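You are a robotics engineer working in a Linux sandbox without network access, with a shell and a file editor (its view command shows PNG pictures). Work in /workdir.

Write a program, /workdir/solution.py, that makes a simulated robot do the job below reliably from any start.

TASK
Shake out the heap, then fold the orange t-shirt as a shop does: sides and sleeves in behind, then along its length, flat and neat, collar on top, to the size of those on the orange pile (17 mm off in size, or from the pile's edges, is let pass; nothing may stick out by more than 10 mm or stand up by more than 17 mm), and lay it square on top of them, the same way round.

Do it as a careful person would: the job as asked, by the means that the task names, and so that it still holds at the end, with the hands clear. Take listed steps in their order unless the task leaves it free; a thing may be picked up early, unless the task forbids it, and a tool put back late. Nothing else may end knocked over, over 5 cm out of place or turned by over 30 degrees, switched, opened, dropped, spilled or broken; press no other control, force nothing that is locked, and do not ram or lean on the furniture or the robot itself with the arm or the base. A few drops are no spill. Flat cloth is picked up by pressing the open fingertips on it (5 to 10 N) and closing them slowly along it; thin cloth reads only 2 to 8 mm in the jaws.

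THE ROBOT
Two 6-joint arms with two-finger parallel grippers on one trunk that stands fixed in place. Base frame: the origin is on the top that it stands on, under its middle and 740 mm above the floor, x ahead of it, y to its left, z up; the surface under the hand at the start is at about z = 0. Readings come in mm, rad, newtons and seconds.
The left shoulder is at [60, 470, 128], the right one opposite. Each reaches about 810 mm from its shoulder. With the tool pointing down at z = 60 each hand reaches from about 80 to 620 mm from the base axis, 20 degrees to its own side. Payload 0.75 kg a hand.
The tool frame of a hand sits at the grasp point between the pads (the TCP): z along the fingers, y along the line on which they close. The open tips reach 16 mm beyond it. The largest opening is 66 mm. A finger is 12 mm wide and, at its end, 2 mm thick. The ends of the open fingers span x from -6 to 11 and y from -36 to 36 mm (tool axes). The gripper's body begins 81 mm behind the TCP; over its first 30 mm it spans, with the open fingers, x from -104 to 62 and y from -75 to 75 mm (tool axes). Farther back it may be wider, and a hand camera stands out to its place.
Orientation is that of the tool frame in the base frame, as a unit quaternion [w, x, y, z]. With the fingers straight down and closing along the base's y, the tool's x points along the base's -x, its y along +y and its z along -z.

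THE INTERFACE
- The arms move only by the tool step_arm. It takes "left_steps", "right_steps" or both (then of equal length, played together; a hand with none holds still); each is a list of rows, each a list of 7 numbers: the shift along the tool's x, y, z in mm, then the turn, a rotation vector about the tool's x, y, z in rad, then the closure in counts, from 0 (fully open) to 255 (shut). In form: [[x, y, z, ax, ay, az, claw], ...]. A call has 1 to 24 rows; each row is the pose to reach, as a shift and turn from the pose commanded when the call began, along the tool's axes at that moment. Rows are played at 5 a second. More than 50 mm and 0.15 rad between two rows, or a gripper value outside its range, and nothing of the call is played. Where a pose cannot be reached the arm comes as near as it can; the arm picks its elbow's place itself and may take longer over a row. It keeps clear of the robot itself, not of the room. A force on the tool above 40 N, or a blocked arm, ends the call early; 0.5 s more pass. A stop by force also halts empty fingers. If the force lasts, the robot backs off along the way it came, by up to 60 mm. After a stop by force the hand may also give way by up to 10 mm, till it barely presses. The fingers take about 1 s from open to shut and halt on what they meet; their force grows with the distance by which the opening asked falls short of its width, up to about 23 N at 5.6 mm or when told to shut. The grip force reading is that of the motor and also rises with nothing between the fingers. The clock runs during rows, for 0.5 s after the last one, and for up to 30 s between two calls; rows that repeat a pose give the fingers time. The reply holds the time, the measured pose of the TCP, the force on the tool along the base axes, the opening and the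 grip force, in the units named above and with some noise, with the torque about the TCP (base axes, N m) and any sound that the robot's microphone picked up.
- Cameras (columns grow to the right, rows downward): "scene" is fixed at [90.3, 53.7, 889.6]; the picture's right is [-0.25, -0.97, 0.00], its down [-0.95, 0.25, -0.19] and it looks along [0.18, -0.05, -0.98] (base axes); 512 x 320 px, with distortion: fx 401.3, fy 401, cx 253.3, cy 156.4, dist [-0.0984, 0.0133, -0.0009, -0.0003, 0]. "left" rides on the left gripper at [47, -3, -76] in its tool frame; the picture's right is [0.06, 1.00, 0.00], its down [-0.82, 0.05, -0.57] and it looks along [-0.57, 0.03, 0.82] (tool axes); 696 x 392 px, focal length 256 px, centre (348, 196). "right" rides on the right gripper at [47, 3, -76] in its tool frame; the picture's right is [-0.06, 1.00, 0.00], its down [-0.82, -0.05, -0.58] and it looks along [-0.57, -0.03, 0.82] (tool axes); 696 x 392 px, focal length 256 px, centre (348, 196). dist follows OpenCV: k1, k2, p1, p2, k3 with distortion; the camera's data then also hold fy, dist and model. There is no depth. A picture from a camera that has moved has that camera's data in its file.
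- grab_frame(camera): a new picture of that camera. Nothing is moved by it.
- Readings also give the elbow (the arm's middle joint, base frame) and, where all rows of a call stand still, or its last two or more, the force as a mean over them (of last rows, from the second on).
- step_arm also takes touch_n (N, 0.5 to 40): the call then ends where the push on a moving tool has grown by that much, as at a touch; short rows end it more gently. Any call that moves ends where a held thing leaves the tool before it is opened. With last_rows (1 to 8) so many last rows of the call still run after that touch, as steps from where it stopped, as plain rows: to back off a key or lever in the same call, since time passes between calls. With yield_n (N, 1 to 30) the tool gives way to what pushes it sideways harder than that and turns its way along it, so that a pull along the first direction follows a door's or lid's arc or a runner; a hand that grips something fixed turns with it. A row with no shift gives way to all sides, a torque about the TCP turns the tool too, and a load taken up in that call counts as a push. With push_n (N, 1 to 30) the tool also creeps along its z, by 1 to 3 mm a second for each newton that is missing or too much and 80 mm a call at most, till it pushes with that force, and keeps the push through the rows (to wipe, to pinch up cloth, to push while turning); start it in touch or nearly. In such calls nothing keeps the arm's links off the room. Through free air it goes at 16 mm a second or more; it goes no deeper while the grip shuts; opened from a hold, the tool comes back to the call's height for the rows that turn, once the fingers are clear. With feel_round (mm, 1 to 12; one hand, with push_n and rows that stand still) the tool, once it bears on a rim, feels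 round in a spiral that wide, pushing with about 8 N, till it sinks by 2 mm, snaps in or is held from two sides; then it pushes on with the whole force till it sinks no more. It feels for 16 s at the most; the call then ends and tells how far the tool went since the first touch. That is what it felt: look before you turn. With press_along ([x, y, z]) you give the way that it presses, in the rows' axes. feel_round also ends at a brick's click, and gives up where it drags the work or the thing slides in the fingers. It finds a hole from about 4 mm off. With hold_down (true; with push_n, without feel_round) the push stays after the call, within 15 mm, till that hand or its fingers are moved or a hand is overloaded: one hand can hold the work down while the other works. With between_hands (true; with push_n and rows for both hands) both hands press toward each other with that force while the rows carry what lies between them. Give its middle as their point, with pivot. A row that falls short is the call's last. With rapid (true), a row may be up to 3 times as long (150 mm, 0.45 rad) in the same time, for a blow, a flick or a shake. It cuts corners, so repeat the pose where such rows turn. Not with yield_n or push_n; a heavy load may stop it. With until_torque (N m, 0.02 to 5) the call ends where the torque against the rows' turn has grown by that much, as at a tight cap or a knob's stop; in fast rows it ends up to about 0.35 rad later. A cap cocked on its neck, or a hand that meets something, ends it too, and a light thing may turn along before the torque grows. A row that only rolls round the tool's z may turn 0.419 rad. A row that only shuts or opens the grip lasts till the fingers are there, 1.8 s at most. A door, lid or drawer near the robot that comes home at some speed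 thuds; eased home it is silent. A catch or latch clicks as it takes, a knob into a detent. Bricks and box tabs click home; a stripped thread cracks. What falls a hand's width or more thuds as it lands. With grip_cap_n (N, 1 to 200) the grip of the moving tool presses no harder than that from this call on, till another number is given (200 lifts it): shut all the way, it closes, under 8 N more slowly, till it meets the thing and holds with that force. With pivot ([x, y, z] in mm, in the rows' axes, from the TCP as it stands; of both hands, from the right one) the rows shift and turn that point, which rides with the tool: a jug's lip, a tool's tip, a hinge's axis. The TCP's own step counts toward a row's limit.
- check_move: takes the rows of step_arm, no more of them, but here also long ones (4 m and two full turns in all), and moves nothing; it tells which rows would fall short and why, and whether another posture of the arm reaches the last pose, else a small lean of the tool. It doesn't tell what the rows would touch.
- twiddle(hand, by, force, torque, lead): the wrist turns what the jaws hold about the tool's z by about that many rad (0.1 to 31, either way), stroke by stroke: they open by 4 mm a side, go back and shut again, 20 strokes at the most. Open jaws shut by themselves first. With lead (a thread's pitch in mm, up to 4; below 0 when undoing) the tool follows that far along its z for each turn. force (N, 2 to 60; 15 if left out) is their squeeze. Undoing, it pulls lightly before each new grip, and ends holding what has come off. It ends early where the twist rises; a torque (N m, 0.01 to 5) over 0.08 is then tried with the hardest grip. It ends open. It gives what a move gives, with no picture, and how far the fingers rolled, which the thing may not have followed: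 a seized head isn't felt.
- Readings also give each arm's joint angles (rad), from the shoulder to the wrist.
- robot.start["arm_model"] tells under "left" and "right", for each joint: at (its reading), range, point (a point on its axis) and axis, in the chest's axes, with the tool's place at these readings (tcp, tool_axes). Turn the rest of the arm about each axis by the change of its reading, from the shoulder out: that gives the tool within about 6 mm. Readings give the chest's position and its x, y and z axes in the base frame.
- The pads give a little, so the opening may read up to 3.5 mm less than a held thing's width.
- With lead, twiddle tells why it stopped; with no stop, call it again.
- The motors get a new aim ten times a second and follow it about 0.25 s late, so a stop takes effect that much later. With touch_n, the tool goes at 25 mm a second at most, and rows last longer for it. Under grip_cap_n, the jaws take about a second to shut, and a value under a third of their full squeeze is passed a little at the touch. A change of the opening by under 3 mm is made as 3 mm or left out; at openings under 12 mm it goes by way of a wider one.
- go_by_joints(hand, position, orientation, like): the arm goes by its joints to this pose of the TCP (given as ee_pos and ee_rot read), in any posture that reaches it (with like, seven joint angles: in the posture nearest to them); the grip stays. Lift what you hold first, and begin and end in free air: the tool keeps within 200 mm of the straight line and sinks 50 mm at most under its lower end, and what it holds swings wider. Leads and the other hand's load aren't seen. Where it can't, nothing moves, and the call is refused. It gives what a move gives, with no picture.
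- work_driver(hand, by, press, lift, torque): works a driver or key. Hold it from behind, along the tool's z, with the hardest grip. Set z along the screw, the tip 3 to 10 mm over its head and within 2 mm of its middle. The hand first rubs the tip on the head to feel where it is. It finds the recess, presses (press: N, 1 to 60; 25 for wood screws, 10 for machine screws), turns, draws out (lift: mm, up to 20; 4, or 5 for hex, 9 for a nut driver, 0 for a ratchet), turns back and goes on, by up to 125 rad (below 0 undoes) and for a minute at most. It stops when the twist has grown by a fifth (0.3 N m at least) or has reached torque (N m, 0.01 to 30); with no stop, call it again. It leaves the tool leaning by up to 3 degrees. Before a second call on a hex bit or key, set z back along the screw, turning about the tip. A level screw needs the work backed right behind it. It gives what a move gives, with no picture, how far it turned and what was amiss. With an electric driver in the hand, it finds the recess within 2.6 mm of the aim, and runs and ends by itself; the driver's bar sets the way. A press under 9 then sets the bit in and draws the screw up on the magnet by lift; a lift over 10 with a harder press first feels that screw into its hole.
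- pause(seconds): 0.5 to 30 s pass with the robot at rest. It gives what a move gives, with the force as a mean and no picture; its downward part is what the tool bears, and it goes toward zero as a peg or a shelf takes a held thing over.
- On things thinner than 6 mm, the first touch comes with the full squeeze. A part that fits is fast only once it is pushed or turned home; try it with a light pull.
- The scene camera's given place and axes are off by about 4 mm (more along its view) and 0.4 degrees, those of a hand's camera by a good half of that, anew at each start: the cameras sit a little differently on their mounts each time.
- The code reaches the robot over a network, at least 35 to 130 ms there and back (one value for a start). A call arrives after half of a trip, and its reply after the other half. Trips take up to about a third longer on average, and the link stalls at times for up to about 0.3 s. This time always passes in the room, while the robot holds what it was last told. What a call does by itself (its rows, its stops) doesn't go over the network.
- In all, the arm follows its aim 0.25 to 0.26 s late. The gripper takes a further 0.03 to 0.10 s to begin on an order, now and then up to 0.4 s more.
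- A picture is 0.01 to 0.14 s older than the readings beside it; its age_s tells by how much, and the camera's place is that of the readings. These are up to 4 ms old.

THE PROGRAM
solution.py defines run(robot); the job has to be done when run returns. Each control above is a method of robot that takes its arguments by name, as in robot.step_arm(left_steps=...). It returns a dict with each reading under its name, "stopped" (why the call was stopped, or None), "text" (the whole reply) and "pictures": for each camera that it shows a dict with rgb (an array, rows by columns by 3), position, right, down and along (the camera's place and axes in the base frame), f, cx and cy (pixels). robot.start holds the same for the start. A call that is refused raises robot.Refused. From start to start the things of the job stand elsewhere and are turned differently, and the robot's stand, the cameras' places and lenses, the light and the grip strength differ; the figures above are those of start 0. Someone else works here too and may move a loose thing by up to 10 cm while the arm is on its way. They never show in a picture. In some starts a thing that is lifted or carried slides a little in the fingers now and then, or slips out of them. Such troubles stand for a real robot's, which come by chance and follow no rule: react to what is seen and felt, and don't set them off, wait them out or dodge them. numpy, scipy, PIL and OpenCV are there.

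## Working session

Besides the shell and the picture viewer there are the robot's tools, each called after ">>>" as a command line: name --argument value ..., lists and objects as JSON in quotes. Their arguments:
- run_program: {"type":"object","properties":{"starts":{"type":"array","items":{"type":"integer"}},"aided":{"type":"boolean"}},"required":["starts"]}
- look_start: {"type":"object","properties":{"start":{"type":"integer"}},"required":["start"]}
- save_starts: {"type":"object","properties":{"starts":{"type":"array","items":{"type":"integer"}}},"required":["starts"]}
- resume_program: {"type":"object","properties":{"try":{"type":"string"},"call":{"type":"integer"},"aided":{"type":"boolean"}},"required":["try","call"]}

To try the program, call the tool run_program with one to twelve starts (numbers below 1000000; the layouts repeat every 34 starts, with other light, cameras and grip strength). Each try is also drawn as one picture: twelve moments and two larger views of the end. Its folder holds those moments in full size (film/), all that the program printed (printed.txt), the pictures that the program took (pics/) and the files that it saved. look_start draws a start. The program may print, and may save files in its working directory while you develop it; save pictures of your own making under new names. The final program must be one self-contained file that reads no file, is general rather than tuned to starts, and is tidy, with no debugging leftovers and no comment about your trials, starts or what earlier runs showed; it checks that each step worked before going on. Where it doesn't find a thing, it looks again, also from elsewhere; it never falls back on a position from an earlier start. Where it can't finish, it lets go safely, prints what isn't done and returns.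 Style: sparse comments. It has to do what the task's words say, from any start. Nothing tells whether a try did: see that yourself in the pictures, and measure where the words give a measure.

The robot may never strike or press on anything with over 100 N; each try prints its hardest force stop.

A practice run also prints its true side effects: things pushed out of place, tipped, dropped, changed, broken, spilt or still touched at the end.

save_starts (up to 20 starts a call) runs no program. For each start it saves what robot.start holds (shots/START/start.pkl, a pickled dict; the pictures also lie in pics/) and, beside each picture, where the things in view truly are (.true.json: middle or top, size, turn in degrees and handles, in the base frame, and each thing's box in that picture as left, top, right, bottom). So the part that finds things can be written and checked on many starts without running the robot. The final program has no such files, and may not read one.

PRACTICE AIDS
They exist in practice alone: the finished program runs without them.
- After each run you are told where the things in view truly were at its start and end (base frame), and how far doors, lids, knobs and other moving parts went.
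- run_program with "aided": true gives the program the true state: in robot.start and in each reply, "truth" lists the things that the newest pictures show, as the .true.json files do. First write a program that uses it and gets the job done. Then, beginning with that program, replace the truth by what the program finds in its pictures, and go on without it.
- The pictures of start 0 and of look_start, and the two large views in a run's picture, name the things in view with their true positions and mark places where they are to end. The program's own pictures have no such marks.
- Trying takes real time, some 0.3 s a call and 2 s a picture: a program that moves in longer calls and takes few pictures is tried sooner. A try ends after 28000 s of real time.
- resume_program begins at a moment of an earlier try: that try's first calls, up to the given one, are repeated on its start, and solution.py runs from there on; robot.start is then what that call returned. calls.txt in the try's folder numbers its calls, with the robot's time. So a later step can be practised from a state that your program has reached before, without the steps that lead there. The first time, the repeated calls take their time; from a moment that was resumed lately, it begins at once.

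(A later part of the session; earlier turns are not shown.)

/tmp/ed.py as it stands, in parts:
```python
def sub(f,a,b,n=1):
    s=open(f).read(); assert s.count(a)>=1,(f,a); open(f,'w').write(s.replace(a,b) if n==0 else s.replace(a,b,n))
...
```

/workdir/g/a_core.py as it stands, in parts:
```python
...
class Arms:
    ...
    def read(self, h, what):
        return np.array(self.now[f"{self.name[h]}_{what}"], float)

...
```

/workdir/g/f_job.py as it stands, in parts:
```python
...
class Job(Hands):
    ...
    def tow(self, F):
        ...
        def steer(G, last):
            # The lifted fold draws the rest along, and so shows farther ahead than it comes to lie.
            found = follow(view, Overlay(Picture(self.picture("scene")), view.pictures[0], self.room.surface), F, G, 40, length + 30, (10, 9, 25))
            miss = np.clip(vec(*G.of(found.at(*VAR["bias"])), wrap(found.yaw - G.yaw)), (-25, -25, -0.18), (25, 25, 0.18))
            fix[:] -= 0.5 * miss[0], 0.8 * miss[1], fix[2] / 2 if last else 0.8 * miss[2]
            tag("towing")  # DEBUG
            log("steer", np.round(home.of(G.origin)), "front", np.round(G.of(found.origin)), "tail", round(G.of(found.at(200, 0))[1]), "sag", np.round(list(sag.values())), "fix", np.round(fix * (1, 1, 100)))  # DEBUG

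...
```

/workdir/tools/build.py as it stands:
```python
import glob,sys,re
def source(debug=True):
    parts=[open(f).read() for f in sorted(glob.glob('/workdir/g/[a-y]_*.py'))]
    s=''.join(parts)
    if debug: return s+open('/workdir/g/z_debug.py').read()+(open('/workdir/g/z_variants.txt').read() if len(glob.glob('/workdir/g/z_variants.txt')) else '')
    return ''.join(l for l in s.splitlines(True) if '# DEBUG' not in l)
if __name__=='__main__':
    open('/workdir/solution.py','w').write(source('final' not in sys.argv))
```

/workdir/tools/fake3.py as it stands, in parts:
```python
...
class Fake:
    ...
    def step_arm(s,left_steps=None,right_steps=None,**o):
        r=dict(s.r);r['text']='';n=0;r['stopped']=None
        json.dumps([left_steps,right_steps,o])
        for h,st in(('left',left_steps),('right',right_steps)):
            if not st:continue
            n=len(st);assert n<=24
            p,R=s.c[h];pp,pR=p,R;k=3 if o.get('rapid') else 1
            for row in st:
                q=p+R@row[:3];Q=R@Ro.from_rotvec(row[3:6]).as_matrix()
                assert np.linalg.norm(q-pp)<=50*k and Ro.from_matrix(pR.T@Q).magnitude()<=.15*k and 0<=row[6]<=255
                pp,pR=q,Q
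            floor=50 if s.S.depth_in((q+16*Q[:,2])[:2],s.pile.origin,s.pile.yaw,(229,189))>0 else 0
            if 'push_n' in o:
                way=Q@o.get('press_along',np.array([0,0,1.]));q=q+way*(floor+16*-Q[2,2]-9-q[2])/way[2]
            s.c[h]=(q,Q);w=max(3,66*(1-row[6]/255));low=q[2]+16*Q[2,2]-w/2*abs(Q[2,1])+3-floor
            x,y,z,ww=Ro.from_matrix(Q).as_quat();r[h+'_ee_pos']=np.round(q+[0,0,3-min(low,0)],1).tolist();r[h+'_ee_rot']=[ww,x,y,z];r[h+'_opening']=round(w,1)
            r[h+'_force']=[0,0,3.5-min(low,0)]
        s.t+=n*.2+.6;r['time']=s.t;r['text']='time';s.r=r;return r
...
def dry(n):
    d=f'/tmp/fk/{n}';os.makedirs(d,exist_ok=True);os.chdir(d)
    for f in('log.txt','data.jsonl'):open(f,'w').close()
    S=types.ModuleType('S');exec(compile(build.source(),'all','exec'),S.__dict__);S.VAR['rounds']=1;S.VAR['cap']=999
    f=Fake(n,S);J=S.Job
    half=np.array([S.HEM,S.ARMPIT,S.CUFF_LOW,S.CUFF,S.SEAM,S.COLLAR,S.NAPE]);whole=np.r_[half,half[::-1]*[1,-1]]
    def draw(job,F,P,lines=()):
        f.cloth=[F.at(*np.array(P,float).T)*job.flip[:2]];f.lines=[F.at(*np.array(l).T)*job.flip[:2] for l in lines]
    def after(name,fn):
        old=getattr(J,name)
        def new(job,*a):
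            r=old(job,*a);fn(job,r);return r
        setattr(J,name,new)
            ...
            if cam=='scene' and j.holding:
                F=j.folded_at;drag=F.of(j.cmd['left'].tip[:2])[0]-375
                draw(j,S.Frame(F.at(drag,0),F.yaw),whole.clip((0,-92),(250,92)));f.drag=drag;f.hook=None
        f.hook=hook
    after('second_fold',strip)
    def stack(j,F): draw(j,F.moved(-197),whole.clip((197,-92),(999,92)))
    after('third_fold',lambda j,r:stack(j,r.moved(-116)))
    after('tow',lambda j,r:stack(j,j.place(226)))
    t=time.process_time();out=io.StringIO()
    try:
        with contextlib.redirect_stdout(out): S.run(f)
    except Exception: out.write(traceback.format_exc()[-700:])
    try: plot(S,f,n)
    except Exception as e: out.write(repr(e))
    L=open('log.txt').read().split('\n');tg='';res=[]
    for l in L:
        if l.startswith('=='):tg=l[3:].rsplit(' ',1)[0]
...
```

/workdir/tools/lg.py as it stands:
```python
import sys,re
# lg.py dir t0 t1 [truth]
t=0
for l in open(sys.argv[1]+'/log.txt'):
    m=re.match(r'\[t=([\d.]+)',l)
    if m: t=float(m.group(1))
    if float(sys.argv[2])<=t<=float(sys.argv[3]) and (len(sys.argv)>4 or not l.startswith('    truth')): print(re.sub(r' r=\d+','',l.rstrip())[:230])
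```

```bash
cd /workdir; grep -n "steer\|last stop\|TIGHT" /tmp/fk/25/log.txt | tail -14; python3 tools/lg.py 2>/dev/null; tail -42 /tmp/fk/25/log.txt | cut -c1-200; sed -i "s/S.VAR\['rounds'\]=1;/S.VAR['rounds']=int(os.environ.get('ROUNDS',1));S.VAR['accept']=-99 if 'ROUNDS' in os.environ else 14;/" tools/fake3.py; python3 - <<'E'
s=open('/workdir/tools/fake3.py').read()
s=s.replace("    t=time.process_time();out","    after('take_off',lambda j,r:draw(j,j.shaken_at,[(150,54),(-100,54),(-100,200),(150,200)]))\n    t=time.process_time();out")
s=s.replace("w=max(3,66","w=max(6,66")
open('/workdir/tools/fake3.py','w').write(s)
E
ROUNDS=2 OMP_NUM_THREADS=1 python3 tools/fake3.py 0 21 24 5 | sed 's/\[ *[0-9. -]*\] [-0-9.]* c[0-9]* //g' | cut -c1-700
```

```text
146:last stop 50.0 0.5
186:steer [139.  31.] front [-21. -26.] tail -137 sag [-3. -3.] fix [  3.  20. -14.]
190:steer [89. 28.] front [-12. -17.] tail -117 sag [-3. -3.] fix [  2.  36. -29.]
193:    TIGHT right -4 row 2 [[-118.0, 50.0, 75.0]]
195:steer [65. 26.] front [ -8. -13.] tail -107 sag [-3. -3.] fix [ -1.  48. -14.]
197:    TIGHT right -49 row 6 [[-128.0, 45.0, 73.0]]
200:    TIGHT right -8 row 0 [[-137.0, 41.0, 69.0]]
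202:    TIGHT right -11 row 0 [[-137.0, 41.0, 89.0]]
205:    TIGHT right -16 row 1 [[-135.0, 44.0, 100.0]]
209:    TIGHT right -31 row 1 [[-89.0, 16.0, 202.0]]
212:steer [10.  6.] front [-7. -4.] tail -39 sag [-3. -3.] fix [-5. 50. -7.]
[t=221.2 r=20] 4r  | l [-24,209,81] e[0,0,3] op 3.0 F[0,0,4] | r [-22,86,81] e[0,0,3] op 3.0 F[0,0,4]
== towing 18
steer [139.  31.] front [-21. -26.] tail -137 sag [-3. -3.] fix [  3.  20. -14.]
    strain 4
[t=223.1 r=20] 6r  | l [-66,188,78] e[0,0,3] op 3.0 F[0,0,4] | r [-80,66,78] e[0,0,3] op 3.0 F[0,0,4]
== towing 19
steer [89. 28.] front [-12. -17.] tail -117 sag [-3. -3.] fix [  2.  36. -29.]
    strain 49
[t=224.4 r=21] 3r  | l [-89,169,75] e[0,0,3] op 3.0 F[0,0,4] | r [-118,50,75] e[0,0,3] op 3.0 F[0,0,4]
    TIGHT right -4 row 2 [[-118.0, 50.0, 75.0]]
== towing 20
steer [65. 26.] front [ -8. -13.] tail -107 sag [-3. -3.] fix [ -1.  48. -14.]
[t=227.9 r=21] 14r  | l [-123,164,72] e[0,0,3] op 3.0 F[0,0,4] | r [-137,41,72] e[0,0,3] op 3.0 F[0,0,4]
    TIGHT right -49 row 6 [[-128.0, 45.0, 73.0]]
== towed 21
[t=229.0 r=21] 2r  | l [-123,164,66] e[0,0,3] op 3.0 F[0,0,4] | r [-137,41,66] e[0,0,3] op 3.0 F[0,0,4]
    TIGHT right -8 row 0 [[-137.0, 41.0, 69.0]]
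[t=229.8 r=21] 1r  | l [-123,164,82] e[0,0,3] op 3.0 F[0,0,4] | r [-137,41,89] e[0,0,3] op 3.0 F[0,0,4]
    TIGHT right -11 row 0 [[-137.0, 41.0, 89.0]]
== landed 22
[t=231.8 r=21] 5r  | r [-137,15,110] e[0,0,3] op 36.0 F[0,0,4]
    TIGHT right -16 row 1 [[-135.0, 44.0, 100.0]]
[t=233.0 r=21] 3r  | r [-137,15,200] e[0,0,3] op 36.0 F[0,0,4]
[t=234.2 r=22] 3r  | l [-152,184,73] e[0,0,3] op 3.0 F[0,0,4]
[t=239.6 r=22] 24r  | r [352,-420,241] e[0,0,3] op 66.0 F[0,0,4]
    TIGHT right -31 row 1 [[-89.0, 16.0, 202.0]]
[t=241.2 r=22] 5r  | r [300,-530,250] e[0,0,3] op 66.0 F[0,0,4]
== towing 23
steer [10.  6.] front [-7. -4.] tail -39 sag [-3. -3.] fix [-5. 50. -7.]
[t=242.3 r=22] 2r  | l [-168,191,73] e[0,0,3] op 3.0 F[0,0,4]
[t=243.3 r=22] 2r  | l [-168,191,66] e[0,0,3] op 3.0 F[0,0,4]
[t=244.1 r=22] 1r  | l [-168,191,82] e[0,0,3] op 3.0 F[0,0,4]
== alone 24
[t=246.0 r=22] 5r  | l [-201,191,92] e[0,0,3] op 36.0 F[0,0,4]
[t=247.2 r=22] 3r  | l [-201,191,182] e[0,0,3] op 36.0 F[0,0,4]
[t=252.4 r=22] 23r  | l [300,530,250] e[0,0,3] op 66.0 F[0,0,4]
== laid 25
    strain 2
[t=257.7 r=23] 23r  | l [-118,212,362] e[0,0,3] op 66.0 F[0,0,4]
over [-11. -14. -10. -10.]
[t=262.6 r=23] 21r  | l [300,530,250] e[0,0,3] op 66.0 F[0,0,4]
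== end 26
0 t=447 cpu=25.4 lim 646 pile [  99. -257.] ['drag 150 cost 35', 'last stop 0.0 0.66', 'tow run 50 lead 140 axle 160.0 via [60  0] cost 75 strain 20 askew 0.0 radius 88', 'drag 150 cost 35', 'last stop 0.0 0.66', 'tow run 50 lead 140 axle 160.0 via [60  0] cost 75 strain 20 askew 0.0 radius 88'] strains [6, 0, 0, 0, 0, 11, 0, 88, 1, 6, 0, 0, 0, 0, 0, 11, 0, 88, 1, 6]
The shirt stands -10 mm out over the pile.
The shirt stands -10 mm out over the pile.
Not done: the shirt does not lie neatly folded and square on the pile.
21 t=458 cpu=25.4 lim 554 pile [309. 376.] ['drag 150 cost 42', 'last stop 100.0 0.66', 'tow run 50 lead 140 axle 160.0 via [ -60 -120] cost 73 strain 20 askew 0.0 radius 52', 'drag 150 cost 42', 'last stop 100.0 0.66', 'tow run 50 lead 140 axle 160.0 via [ -60 -120] cost 73 strain 20 askew 0.0 radius 52'] strains [5, 0, 0, 0, 0, 6, 0, 52, 1, 5, 0, 0, 0, 0, 0, 6, 0, 52, 1, 5]
The shirt stands -9 mm out over the pile.
The shirt stands -9 mm out over the pile.
Not done: the shirt does not lie neatly folded and square on the pile.
24 t=485 cpu=26.6 lim 496 pile [ -96. -222.] ['drag 110 cost 61', 'last stop 120.0 0.33', 'tow run 75 lead 60 axle 160.0 via [ 60 120] cost 52 strain 44 askew 0.0 radius 134', 'drag 110 cost 61', 'last stop 120.0 0.33', 'tow run 75 lead 60 axle 160.0 via [ 60 120] cost 52 strain 44 askew 0.0 radius 133'] strains [1, 0, 2, 0, 0, 0, 17, 4, 4, 134, 2, 15, 1, 0, 1, 2, 0, 0, 0, 17, 4, 4, 133, 2, 14, 1]
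      towed: right -14 row 10 [[13.0, 38.0, 76.0]]
      towed: right -8 row 0 [[-7.0, 39.0, 82.0]]
      towed: right -13 row 10 [[13.0, 40.0, 76.0]]
      towed: right -8 row 0 [[-7.0, 40.0, 82.0]]
The shirt stands -10 mm out over the pile.
The shirt stands -10 mm out over the pile.
Not done: the shirt does not lie neatly folded and square on the pile.
5 t=453 cpu=24.5 lim 552 pile [341. 236.] ['drag 210 cost 47', 'last stop 0.0 0.66', 'tow run 75 lead 140 axle 160.0 via [  60 -180] cost 72 strain 10 askew 0.0 radius 72', 'drag 210 cost 47', 'last stop 0.0 0.66', 'tow run 75 lead 140 axle 160.0 via [  60 -180] cost 72 strain 10 askew 0.0 radius 72'] strains [6, 0, 0, 0, 0, 8, 0, 72, 1, 6, 0, 0, 0, 0, 0, 8, 0, 72, 1, 6]
The shirt stands -9 mm out over the pile.
The shirt stands -8 mm out over the pile.
Not done: the shirt does not lie neatly folded and square on the pile.
```

>>> save_starts --starts '[616,623,625,627,628,634,637,638,639,640,642,645]'

```text
shots/616: start.pkl, pics/000_scene.true.json, pics/000_right.true.json, pics/000_left.true.json
shots/623: start.pkl, pics/000_scene.true.json, pics/000_right.true.json, pics/000_left.true.json
shots/625: start.pkl, pics/000_scene.true.json, pics/000_right.true.json, pics/000_left.true.json
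shots/627: start.pkl, pics/000_scene.true.json, pics/000_right.true.json, pics/000_left.true.json
shots/628: start.pkl, pics/000_scene.true.json, pics/000_right.true.json, pics/000_left.true.json
shots/634: start.pkl, pics/000_scene.true.json, pics/000_right.true.json, pics/000_left.true.json
shots/637: start.pkl, pics/000_scene.true.json, pics/000_right.true.json, pics/000_left.true.json
shots/638: start.pkl, pics/000_scene.true.json, pics/000_right.true.json, pics/000_left.true.json
shots/639: start.pkl, pics/000_scene.true.json, pics/000_right.true.json, pics/000_left.true.json
shots/640: start.pkl, pics/000_scene.true.json, pics/000_right.true.json, pics/000_left.true.json
shots/642: start.pkl, pics/000_scene.true.json, pics/000_right.true.json, pics/000_left.true.json
shots/645: start.pkl, pics/000_scene.true.json, pics/000_right.true.json, pics/000_left.true.json
```

```bash
cd /workdir; python3 - <<'E'
import sys; sys.path.insert(0,'/workdir/tools')
from ed import sub
sub('/workdir/g/f_job.py','''            fix[:] -= 0.5 * miss[0], 0.8 * miss[1], fix[2] / 2 if last else 0.8 * miss[2]
''','''            fix[:] = np.clip(fix - (0.5 * miss[0], 0.8 * miss[1], fix[2] / 2 if last else 0.8 * miss[2]), (-35, -35, -0.25), (35, 35, 0.25))
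''')
E
python3 tools/variants.py "{616:dict(low=120),623:{},625:dict(low=120),627:{},628:dict(low=120),634:dict(low=120),637:{},638:{},639:{},640:dict(low=120),642:{},645:{}}"; python3 tools/build.py; cat g/z_variants.txt; OMP_NUM_THREADS=1 python3 tools/fake3.py 28 30 | sed 's/\[ *[0-9. -]*\] [-0-9.]* c[0-9]* //g' | cut -c1-400; cp -r g src/g_batch9
```

```text
VARIANTS = [{'low': 120}, {}, {'low': 120}, {}, {'low': 120}, {'low': 120}, {}, {}, {}, {'low': 120}, {}, {}]
IDS = {28649: 0, 23894: 1, 35168: 2, 34853: 3, 27327: 4, 32149: 5, 29447: 6, 30768: 7, 27974: 8, 32283: 9, 31113: 10, 31535: 11}
28 t=224 cpu=12.8 lim 548 pile [351. 392.] ['drag 150 cost 43', 'last stop 110.0 0.66', 'tow run 25 lead 60 axle 160.0 via [-240   60] cost 84 strain 30 askew 0.0 radius 47'] strains [4, 0, 0, 0, 0, 6, 0, 47, 1, 4]
30 t=224 cpu=12.3 lim 552 pile [327. 384.] ['drag 150 cost 43', 'last stop 80.0 0.66', 'tow run 25 lead 140 axle 96.0 via [-120  -60] cost 119 strain 66 askew 0.0 radius 95'] strains [5, 0, 0, 0, 0, 6, 0, 95, 1, 5]all:1285: RuntimeWarning: divide by zero encountered in divide
```

>>> run_program --starts '[616,623,625,627,628,634,637,638,639,640,642,645]' --aided true

```text
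start 616: the program ran to its end; ended at 226 s after 139 calls; force stops 0; side effects: none; picture: runs/033_start616/film.png
truly, at the start (base frame, mm): orange t-shirt middle [225.0, 64.0, 32.0], its own corners (two of the hem, then the upper outer ends) [[149.0, 87.0, 1.0], [220.0, 70.0, 1.0], [237.0, -47.0, 1.0], [200.0, 155.0, 1.0]], the middle of its top edge [296.0, 13.0, 5.0], 21% lying open; folded orange t-shirt middle [-7.0, -217.0, 39.0], turned -73.0 degrees; folded orange t-shirt middle [2.0, -206.0, 18.0], turned -75.0 degrees; shirt board middle [-11.0, -213.0, 4.0], turned -74.0 degrees
truly, at the end (base frame, mm): orange t-shirt middle [-28.0, -236.0, 63.0], its own corners (two of the hem, then the upper outer ends) [[57.0, -175.0, 65.0], [72.0, -267.0, 59.0], [-25.0, -194.0, 58.0], [22.0, -275.0, 78.0]], the middle of its top edge [75.0, -217.0, 58.0], 27% lying open

start 623: the program ran to its end; ended at 295 s after 184 calls; force stops 0; side effects: none; picture: runs/033_start623/film.png
truly, at the start (base frame, mm): orange t-shirt middle [365.0, 75.0, 32.0], its own corners (two of the hem, then the upper outer ends) [[286.0, 83.0, 1.0], [359.0, 79.0, 1.0], [399.0, -31.0, 1.0], [322.0, 159.0, 1.0]], the middle of its top edge [445.0, 40.0, 5.0], 20% lying open; folded orange t-shirt middle [181.0, -209.0, 39.0], turned -94.0 degrees; folded orange t-shirt middle [191.0, -210.0, 18.0], turned -97.0 degrees; shirt board middle [178.0, -204.0, 4.0], turned -95.0 degrees
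truly, at the end (base frame, mm): orange t-shirt middle [454.0, 28.0, 17.0], its own corners (two of the hem, then the upper outer ends) [[477.0, 211.0, 4.0], [347.0, 181.0, 2.0], [447.0, -123.0, 9.0], [523.0, 82.0, 13.0]], the middle of its top edge [449.0, -123.0, 19.0], 36% lying open; folded orange t-shirt middle [176.0, -210.0, 39.0], turned -95.0 degrees; folded orange t-shirt middle [189.0, -211.0, 18.0], turned -97.0 degrees; shirt board middle [177.0, -206.0, 4.0], turned -95.0 degrees
The shirt stands 14 mm out over the pile.

start 625: the program ran to its end; ended at 238 s after 148 calls; force stops 0; side effects: none; picture: runs/033_start625/film.png
truly, at the start (base frame, mm): orange t-shirt middle [189.0, -71.0, 32.0], its own corners (two of the hem, then the upper outer ends) [[263.0, -99.0, 1.0], [194.0, -77.0, 1.0], [183.0, 40.0, 1.0], [208.0, -164.0, 1.0]], the middle of its top edge [121.0, -16.0, 5.0], 21% lying open; folded orange t-shirt middle [324.0, 267.0, 39.0], turned 101.0 degrees; folded orange t-shirt middle [313.0, 255.0, 18.0], turned 99.0 degrees; shirt board middle [327.0, 263.0, 4.0], turned 100.0 degrees
truly, at the end (base frame, mm): orange t-shirt middle [337.0, 267.0, 61.0], its own corners (two of the hem, then the upper outer ends) [[247.0, 228.0, 59.0], [256.0, 294.0, 55.0], [299.0, 210.0, 66.0], [315.0, 286.0, 62.0]], the middle of its top edge [230.0, 239.0, 52.0], 29% lying open; folded orange t-shirt middle [328.0, 268.0, 39.0], turned 102.0 degrees; folded orange t-shirt middle [313.0, 255.0, 18.0], turned 99.0 degrees; shirt board middle [327.0, 263.0, 4.0], turned 100.0 degrees

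start 627: the program ran to its end; ended at 179 s after 103 calls; force stops 20, the hardest at 153 N; side effects: build bench is still touched; picture: runs/033_start627/film.png
truly, at the start (base frame, mm): orange t-shirt middle [56.0, -200.0, 32.0], its own corners (two of the hem, then the upper outer ends) [[135.0, -210.0, 1.0], [62.0, -204.0, 1.0], [27.0, -93.0, 1.0], [96.0, -286.0, 1.0]], the middle of its top edge [-22.0, -161.0, 5.0], 21% lying open; folded orange t-shirt middle [252.0, 191.0, 39.0], turned 107.0 degrees; folded orange t-shirt middle [242.0, 180.0, 18.0], turned 104.0 degrees; shirt board middle [256.0, 187.0, 4.0], turned 106.0 degrees
truly, at the end (base frame, mm): orange t-shirt middle [287.0, -198.0, 9.0], its own corners (two of the hem, then the upper outer ends) [[424.0, -382.0, 2.0], [243.0, -424.0, 6.0], [282.0, -75.0, 22.0], [378.0, -88.0, 3.0]], the middle of its top edge [228.0, -13.0, 2.0], 60% lying open; shirt board middle [256.0, 187.0, 4.0], turned 106.0 degrees; folded orange t-shirt middle [242.0, 180.0, 18.0], turned 104.0 degrees; folded orange t-shirt middle [252.0, 191.0, 39.0], turned 107.0 degrees
Trouble: an arm did not get where it should.
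Trouble: an arm did not get where it should.
Trouble: an arm did not get where it should.
Trouble: an arm did not get where it should.
Not done: the shirt does not lie neatly folded and square on the pile.

start 628: the program ran to its end; ended at 284 s after 174 calls; force stops 0; side effects: none; picture: runs/033_start628/film.png
truly, at the start (base frame, mm): orange t-shirt middle [344.0, 26.0, 32.0], its own corners (two of the hem, then the upper outer ends) [[272.0, -8.0, 1.0], [337.0, 26.0, 1.0], [427.0, -49.0, 1.0], [265.0, 77.0, 1.0]], the middle of its top edge [431.0, 35.0, 5.0], 21% lying open; folded orange t-shirt middle [89.0, -270.0, 39.0], turned -96.0 degrees; folded orange t-shirt middle [99.0, -272.0, 18.0], turned -99.0 degrees; shirt board middle [87.0, -265.0, 4.0], turned -97.0 degrees
truly, at the end (base frame, mm): orange t-shirt middle [403.0, -67.0, 22.0], its own corners (two of the hem, then the upper outer ends) [[455.0, 77.0, 6.0], [358.0, 28.0, 12.0], [352.0, -49.0, 1.0], [428.0, -48.0, 4.0]], the middle of its top edge [400.0, -145.0, 12.0], 31% lying open; folded orange t-shirt middle [84.0, -268.0, 39.0], turned -95.0 degrees; folded orange t-shirt middle [99.0, -272.0, 18.0], turned -99.0 degrees; shirt board middle [87.0, -265.0, 4.0], turned -97.0 degrees
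The shirt stands 15 mm out over the pile.

start 634: the program ran to its end; ended at 252 s after 139 calls; force stops 2, the hardest at 43 N; side effects: none; picture: runs/033_start634/film.png
truly, at the start (base frame, mm): orange t-shirt middle [110.0, -161.0, 32.0], its own corners (two of the hem, then the upper outer ends) [[186.0, -184.0, 1.0], [115.0, -166.0, 1.0], [99.0, -50.0, 1.0], [135.0, -252.0, 1.0]], the middle of its top edge [39.0, -110.0, 5.0], 21% lying open; folded orange t-shirt middle [331.0, 136.0, 39.0], turned 77.0 degrees; folded orange t-shirt middle [322.0, 137.0, 18.0], turned 74.0 degrees; shirt board middle [333.0, 131.0, 4.0], turned 76.0 degrees
truly, at the end (base frame, mm): orange t-shirt middle [210.0, -32.0, 33.0], its own corners (two of the hem, then the upper outer ends) [[182.0, -1.0, 53.0], [253.0, 21.0, 40.0], [192.0, -60.0, 1.0], [219.0, -78.0, 15.0]], the middle of its top edge [250.0, -14.0, 14.0], 17% lying open
Trouble: the shirt does not lie spread out.
Trouble: the shirt slipped out of a hand.
Trouble: the shirt slipped out of a hand.
Trouble: an arm did not get where it should.
Not done: the shirt does not lie neatly folded and square on the pile.

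start 637: the program ran to its end; ended at 241 s after 135 calls; force stops 0; side effects: none; picture: runs/033_start637/film.png
truly, at the start (base frame, mm): orange t-shirt middle [206.0, 87.0, 32.0], its own corners (two of the hem, then the upper outer ends) [[129.0, 67.0, 1.0], [199.0, 89.0, 1.0], [274.0, -1.0, 1.0], [137.0, 152.0, 1.0]], the middle of its top edge [293.0, 81.0, 5.0], 21% lying open
truly, at the end (base frame, mm): orange t-shirt middle [371.0, 174.0, 19.0], its own corners (two of the hem, then the upper outer ends) [[228.0, 45.0, 5.0], [265.0, 76.0, 43.0], [413.0, 72.0, 16.0], [405.0, 222.0, 3.0]], the middle of its top edge [449.0, 288.0, 9.0], 33% lying open
Trouble: an arm did not get where it should.

start 638: the program ran to its end; ended at 203 s after 131 calls; force stops 0; side effects: none; picture: runs/033_start638/film.png
truly, at the start (base frame, mm): orange t-shirt middle [283.0, 175.0, 32.0], its own corners (two of the hem, then the upper outer ends) [[205.0, 194.0, 1.0], [277.0, 180.0, 1.0], [301.0, 65.0, 1.0], [252.0, 265.0, 1.0]], the middle of its top edge [356.0, 129.0, 5.0], 21% lying open
truly, at the end (base frame, mm): orange t-shirt middle [16.0, -200.0, 62.0], its own corners (two of the hem, then the upper outer ends) [[104.0, -189.0, 59.0], [79.0, -253.0, 61.0], [31.0, -174.0, 57.0], [49.0, -258.0, 78.0]], the middle of its top edge [125.0, -212.0, 51.0], 28% lying open

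start 639: the program ran to its end; ended at 196 s after 111 calls; force stops 0; side effects: none; picture: runs/033_start639/film.png
truly, at the start (base frame, mm): orange t-shirt middle [205.0, 22.0, 32.0], its own corners (two of the hem, then the upper outer ends) [[127.0, 32.0, 1.0], [199.0, 26.0, 1.0], [236.0, -85.0, 1.0], [165.0, 107.0, 1.0]], the middle of its top edge [284.0, -16.0, 5.0], 21% lying open
truly, at the end (base frame, mm): orange t-shirt middle [352.0, 71.0, 17.0], its own corners (two of the hem, then the upper outer ends) [[454.0, 283.0, 9.0], [375.0, 208.0, 1.0], [269.0, 20.0, 10.0], [327.0, -38.0, 31.0]], the middle of its top edge [298.0, -103.0, 2.0], 27% lying open
Trouble: the fingers did not get the cloth.

start 640: the program ran to its end; ended at 371 s after 231 calls; force stops 0; side effects: none; picture: runs/033_start640/film.png
truly, at the start (base frame, mm): orange t-shirt middle [91.0, 105.0, 32.0], its own corners (two of the hem, then the upper outer ends) [[170.0, 105.0, 1.0], [97.0, 101.0, 1.0], [46.0, 207.0, 1.0], [142.0, 25.0, 1.0]], the middle of its top edge [8.0, 132.0, 5.0], 21% lying open; folded orange t-shirt middle [351.0, 392.0, 39.0], turned 96.0 degrees; folded orange t-shirt middle [339.0, 384.0, 18.0], turned 93.0 degrees; shirt board middle [354.0, 388.0, 4.0], turned 95.0 degrees
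truly, at the end (base frame, mm): orange t-shirt middle [410.0, -72.0, 13.0], its own corners (two of the hem, then the upper outer ends) [[505.0, -294.0, 2.0], [509.0, -107.0, 2.0], [355.0, 148.0, 9.0], [293.0, -224.0, 5.0]], the middle of its top edge [297.0, 33.0, 2.0], 50% lying open; folded orange t-shirt middle [351.0, 393.0, 39.0], turned 96.0 degrees; folded orange t-shirt middle [339.0, 384.0, 18.0], turned 93.0 degrees; shirt board middle [354.0, 388.0, 4.0], turned 95.0 degrees
The shirt stands 18 mm out over the pile.
Trouble: the shirt slipped out of a hand.

start 642: the program ran to its end; ended at 281 s after 177 calls; force stops 0; side effects: none; picture: runs/033_start642/film.png
truly, at the start (base frame, mm): orange t-shirt middle [166.0, 14.0, 32.0], its own corners (two of the hem, then the upper outer ends) [[240.0, -15.0, 1.0], [170.0, 8.0, 1.0], [161.0, 125.0, 1.0], [185.0, -79.0, 1.0]], the middle of its top edge [98.0, 69.0, 5.0], 21% lying open; folded orange t-shirt middle [327.0, 384.0, 39.0], turned 89.0 degrees; folded orange t-shirt middle [317.0, 382.0, 18.0], turned 86.0 degrees; shirt board middle [330.0, 379.0, 4.0], turned 88.0 degrees
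truly, at the end (base frame, mm): orange t-shirt middle [340.0, 377.0, 63.0], its own corners (two of the hem, then the upper outer ends) [[268.0, 357.0, 58.0], [284.0, 416.0, 54.0], [274.0, 331.0, 68.0], [334.0, 394.0, 61.0]], the middle of its top edge [221.0, 406.0, 51.0], 27% lying open; folded orange t-shirt middle [330.0, 385.0, 39.0], turned 89.0 degrees; folded orange t-shirt middle [317.0, 382.0, 18.0], turned 86.0 degrees; shirt board middle [330.0, 379.0, 4.0], turned 88.0 degrees

start 645: the program ran to its end; ended at 268 s after 163 calls; force stops 0; side effects: none; picture: runs/033_start645/film.png
truly, at the start (base frame, mm): orange t-shirt middle [199.0, 62.0, 32.0], its own corners (two of the hem, then the upper outer ends) [[120.0, 62.0, 1.0], [193.0, 66.0, 1.0], [243.0, -40.0, 1.0], [149.0, 142.0, 1.0]], the middle of its top edge [282.0, 35.0, 5.0], 21% lying open
truly, at the end (base frame, mm): orange t-shirt middle [361.0, -72.0, 23.0], its own corners (two of the hem, then the upper outer ends) [[415.0, 89.0, 6.0], [284.0, -53.0, 3.0], [336.0, -25.0, 9.0], [331.0, -94.0, 8.0]], the middle of its top edge [352.0, -154.0, 31.0], 30% lying open
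The shirt stands 15 mm out over the pile.
```

```bash
cd /workdir; grep -v "truth" runs/033_start627/log.txt | cut -c1-250 | awk '/== flat/{c++} c>=1' | head -110
```

```text
== flat 6
fit 0.76 [ 174. -400.] -0.32 area 131
neckline 0.0039
line [[14.0, 90.0], [407.0, 77.0], [429.0, 36.0]] length 394
    strain 2
[t=89.8 r=575] 22r  | l [363,-41,24] e[2,5,7] op 49.7 F[1,-1,3] | r [253,-379,24] e[3,-1,6] op 49.7 F[0,1,4]
    align right [-4. 22.] rim None
    align left [-12.  10.] rim -0.8
[t=94.3 r=615] 17r ['push_n'] | l [359,-43,13] e[0,-1,-3] op 4.7 F[3,-6,9] | r [262,-377,13] e[4,0,-7] op 4.2 F[-1,-1,10]
[t=95.1 r=624] 1r  | l [358,-47,40] e[-2,10,-19] op 4.7 F[-1,0,-4] | r [263,-375,40] e[-2,-4,-4] op 4.2 F[1,1,-6]
GRIP right op 4.2 in 18 side -1
GRIP left op 4.7 in 17 side 0
[t=97.8 r=653] 9r  | l [351,-17,385] e[4,-1,-14] op 4.4 F[1,0,-5] | r [432,-363,385] e[-2,-1,5] op 3.9 F[-8,0,-11]
[t=99.5 r=670] 5r ['rapid'] | l [351,-17,385] e[3,4,8] op 4.4 F[-5,8,-8] | r [432,-363,385] e[-4,-2,5] op 3.9 F[-9,0,-10]
[t=101.0 r=686] 4r  | l [443,5,385] e[-3,4,9] op 4.4 F[1,-1,4] | r [524,-341,385] e[-3,-1,7] op 3.9 F[-2,0,0]
[t=104.5 r=727] 14r ['rapid'] | l [179,-57,26] e[5,6,6] op 4.4 F[-1,-1,2] | r [260,-403,26] e[4,-1,7] op 3.9 F[0,1,2]
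[t=105.7 r=745] 2r  | l [159,-66,3] e[7,9,6] op 4.4 F[0,9,3] | r [241,-405,2] e[4,0,9] op 3.6 F[-4,1,12]
[t=107.2 r=771] 5r  | l [156,-31,16] e[6,7,-2] op 33.8 F[0,-9,4] | r [248,-440,12] e[-1,0,6] op 33.8 F[-6,2,-1]
[t=108.4 r=783] 3r  | l [156,-31,106] e[2,10,-16] op 34.3 F[0,-1,-4] | r [248,-440,102] e[-2,-1,-1] op 33.8 F[1,0,-5]
apart 355
[t=113.2 r=789] 19r  | l [300,530,250] e[1,6,0] op 66.0 F[2,0,-4] | r [300,-530,250] e[-3,0,5] op 65.8 F[-5,1,-4]
== flat 7
fit 0.7 [ 278. -421.] 0.22 area 92
neckline 0.042
line [[11.0, 81.0], [398.0, 110.0], [425.0, 73.0]] length 388
    strain 0
[t=118.8 r=797] 21r  | l [287,-13,24] e[3,7,9] op 49.9 F[0,-1,2] | r [348,-353,24] e[2,-2,10] op 49.4 F[0,0,3]
    align right [-5. 25.] rim None
    align left [-10.   9.] rim -1.0
[t=123.2 r=841] 17r ['push_n'] | l [286,-18,13] e[3,6,-6] op 4.7 F[-4,6,8] | r [345,-348,13] e[3,-2,-9] op 6.2 F[1,-1,8]
[t=124.6 r=858] 2r  | l [286,-20,40] e[2,12,-18] op 2.9 F[0,-1,-3] | r [344,-346,40] e[-4,-4,-4] op 3.6 F[0,0,-5]
GRIP right op 3.6 in 17 side -2
GRIP left op 2.9 in 15 side 1
[t=127.4 r=888] 9r  | l [353,-25,385] e[0,3,-2] op 2.9 F[1,-3,4] | r [432,-363,385] e[-1,-1,5] op 3.6 F[-9,0,-10]
[t=129.1 r=905] 5r ['rapid'] | l [353,-25,385] e[1,5,0] op 2.9 F[-5,9,-9] | r [432,-363,385] e[-4,0,4] op 3.6 F[-8,-1,-10]
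[t=130.3 r=916] 3r  | l [445,-4,385] e[-4,5,3] op 2.9 F[-1,1,1] | r [524,-341,385] e[-6,-1,3] op 3.4 F[-9,-1,-8]
[t=133.8 r=956] 14r ['rapid'] | l [181,-66,26] e[7,8,3] op 2.9 F[0,-2,2] | r [260,-403,26] e[1,-3,8] op 3.4 F[-2,2,2]
[t=135.0 r=967] 2r  | l [159,-77,6] e[6,9,1] op 2.9 F[0,10,2] | r [244,-404,1] e[3,-2,9] op 3.4 F[-5,-2,17]
[t=136.5 r=982] 5r  | l [156,-41,18] e[5,6,-6] op 33.8 F[0,-13,3] | r [251,-438,11] e[-1,-2,6] op 34.3 F[-5,3,0]
[t=137.7 r=991] 3r  | l [156,-41,108] e[5,11,-22] op 34.1 F[0,-1,-4] | r [251,-438,101] e[-2,-2,-3] op 34.3 F[1,0,-4]
apart 347
[t=142.6 r=995] 20r  | l [300,530,250] e[4,5,0] op 66.0 F[2,1,-1] | r [300,-530,250] e[-3,0,5] op 66.0 F[-4,2,-5]
== flat 8
fit 0.77 [ 336. -436.] 0.43 area 88
neckline 0.0
hem corner [-182.  257.] cuff [-194.  250.]
    strain 809
    strain 467
    strain 473
[t=148.9 r=1003] 24r  | l [555,-130,190] e[2,9,1] op 43.7 F[-2,4,3] | r [436,-383,190] e[-2,-5,5] op 44.2 F[-7,1,-2]
[t=151.9 r=1006] 24r  | l [441,-369,47] e[57,153,94] op 43.7 F[-6,3,2] | r [452,-339,47] e[-8,-23,101] op 44.2 F[-8,0,0]
    TIGHT left -107 row 23 [[441.0, -369.0, 47.0]]
    ! left hand out of reach, approached as far as the arm can: row 12 (row 12: joint 2 at its end (1 is at the shoulder); short by 6.0 mm and 0.14 rad)
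[t=152.7 r=1007] 20r  | l [441,-369,27] e[54,151,123] op 43.7 F[-12,5,5] | r [452,-339,27] e[-8,-21,119] op 44.2 F[-5,-1,0]
    TIGHT left -109 row 19 [[441.0, -369.0, 27.0]]
    ! left hand out of reach, approached as far as the arm can: row 1 (row 1: joint 2 at its end (1 is at the shoulder); short by 9.0 mm and 0.07 rad)
[t=153.5 r=1008] 15r  | l [441,-369,27] e[53,150,114] op 43.7 F[1,-1,3] | r [452,-339,27] e[-7,-20,115] op 44.2 F[-3,0,2]
    TIGHT left -109 row 14 [[441.0, -369.0, 27.0]]
    ! left hand out of reach, approached as far as the arm can: row 1 (row 1: joint 2 at its end (1 is at the shoulder); short by 9.0 mm and 0.07 rad)
TROUBLE an arm did not get where it should
[t=154.7 r=1009] 3r  | l [494,-219,141] e[-2,0,16] op 66.0 F[-2,2,4] | r [447,-354,134] e[-1,-4,7] op 66.0 F[-3,0,1]
    TIGHT left -4 row 0 [[494.0, -219.0, 141.0]]
[t=155.7 r=1013] 3r  | l [462,-168,231] e[15,-34,-195] op 62.1 F[18,-30,5] | r [447,-354,224] e[-1,-4,-66] op 66.0 F[4,1,2]
    ! stops so far: 1, the hardest at 153 N
    ! stopped in row 3 (left hand): the force on the tool passed its limit at 153 N (the readings are from after the stop); the commanded pose is now the measured one
[t=158.8 r=1027] 24r  | l [330,518,239] e[148,-720,-203] op 63.4 F[16,-21,8] | r [309,-525,245] e[136,167,-88] op 66.0 F[-2,1,0]
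    ! stops so far: 2, the hardest at 153 N
    ! stopped in row 2 (left hand): the force on the tool passed its limit at 72 N (the readings are from after the stop); the commanded pose is now the measured one
[t=159.6 r=1032] 24r  | l [300,530,250] e[178,-732,-214] op 64.0 F[4,-3,3] | r [300,-530,250] e[145,171,-94] op 66.0 F[-3,0,-2]
    ! stops so far: 3, the hardest at 153 N
    ! stopped in row 2 (left hand): the force on the tool passed its limit at 58 N (the readings are from after the stop); the commanded pose is now the measured one
[t=160.8 r=1040] 24r  | l [330,518,239] e[148,-720,-203] op 63.4 F[16,-26,-1] | r [309,-525,245] e[137,166,-90] op 66.0 F[-2,0,0]
    ! stops so far: 4, the hardest at 153 N
    ! stopped in row 2 (left hand): the force on the tool passed its limit at 60 N (the readings are from after the stop); the commanded pose is now the measured one
[t=161.7 r=1044] 24r  | l [300,530,250] e[178,-731,-214] op 62.9 F[14,-23,-4] | r [300,-530,250] e[145,169,-96] op 66.0 F[-6,0,-2]
    ! stops so far: 5, the hardest at 153 N
    ! stopped in row 2 (left hand): the force on the tool passed its limit at 71 N (the readings are from after the stop); the commanded pose is now the measured one
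TROUBLE an arm did not get where it should
[t=162.8 r=1045] 3r  | l [478,-201,36] e[0,0,0] op 63.2 F[11,-20,-1] | r [445,-361,154] e[0,0,0] op 66.0 F[-5,0,-2]
    ! stops so far: 5, the hardest at 153 N
[t=163.7 r=1049] 3r  | l [446,-150,126] e[32,-51,-90] op 62.9 F[19,-28,1] | r [445,-361,244] e[1,1,-85] op 66.0 F[4,0,2]
    ! stops so far: 6, the hardest at 153 N
    ! stopped in row 2 (left hand): the force on the tool passed its limit at 81 N (the readings are from after the stop); the commanded pose is now the measured one
[t=164.9 r=1053] 24r  | l [330,518,239] e[148,-720,-203] op 64.0 F[2,-4,4] | r [309,-525,245] e[135,164,-92] op 66.0 F[-5,0,-3]
    ! stops so far: 7, the hardest at 153 N
    ! stopped in row 2 (left hand): the force on the tool passed its limit at 58 N (the readings are from after the stop); the commanded pose is now the measured one
[t=165.8 r=1059] 24r  | l [300,530,250] e[178,-732,-213] op 64.5 F[2,-3,2] | r [300,-530,250] e[144,168,-97] op 66.0 F[-3,1,-1]
    ! stops so far: 8, the hardest at 153 N
    ! stopped in row 2 (left hand): the force on the tool passed its limit at 54 N (the readings are from after the stop); the commanded pose is now the measured one
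[t=167.0 r=1066] 24r  | l [330,518,239] e[148,-720,-203] op 64.2 F[0,-1,4] | r [309,-525,245] e[134,162,-94] op 66.0 F[-6,-1,-3]
    ! stops so far: 9, the hardest at 153 N
    ! stopped in row 2 (left hand): the force on the tool passed its limit at 56 N (the readings are from after the stop); the commanded pose is now the measured one
[t=168.3 r=1073] 24r  | l [300,530,250] e[179,-731,-213] op 63.7 F[7,-12,-1] | r [300,-530,250] e[143,166,-100] op 66.0 F[-1,0,0]
    ! stops so far: 10, the hardest at 153 N
    ! stopped in row 2 (left hand): the force on the tool passed its limit at 74 N (the readings are from after the stop); the commanded pose is now the measured one
TROUBLE an arm did not get where it should
[t=169.2 r=1078] 3r  | l [479,-201,37] e[1,0,1] op 66.0 F[-1,5,5] | r [443,-364,150] e[0,0,0] op 66.0 F[-1,-1,0]
    ! stops so far: 11, the hardest at 153 N
    ! stopped in row 2 (left hand): the force on the tool passed its limit at 47 N (the readings are from after the stop); the commanded pose is now the measured one
[t=170.1 r=1083] 3r  | l [448,-151,127] e[31,-50,-91] op 63.4 F[11,-20,-5] | r [443,-364,240] e[0,0,-87] op 66.0 F[4,-1,2]
    ! stops so far: 12, the hardest at 153 N
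    ! stopped in row 2 (left hand): the force on the tool passed its limit at 64 N (the readings are from after the stop); the commanded pose is now the measured one
[t=171.4 r=1088] 24r  | l [330,518,239] e[149,-719,-203] op 63.2 F[20,-31,-1] | r [309,-525,245] e[133,159,-96] op 66.0 F[-6,0,-2]
    ! stops so far: 13, the hardest at 153 N
    ! stopped in row 2 (left hand): the force on the tool passed its limit at 82 N (the readings are from after the stop); the commanded pose is now the measured one
[t=172.3 r=1095] 24r  | l [300,530,250] e[179,-731,-213] op 64.2 F[0,-2,4] | r [300,-530,250] e[142,165,-100] op 66.0 F[2,0,1]
    ! stops so far: 14, the hardest at 153 N
    ! stopped in row 1 (left hand): the force on the tool passed its limit at 59 N (the readings are from after the stop); the commanded pose is now the measured one
[t=174.1 r=1107] 24r  | l [330,518,239] e[150,-719,-203] op 63.2 F[12,-23,-3] | r [309,-525,245] e[132,158,-97] op 66.0 F[-6,1,-3]
    ! stops so far: 15, the hardest at 153 N
```

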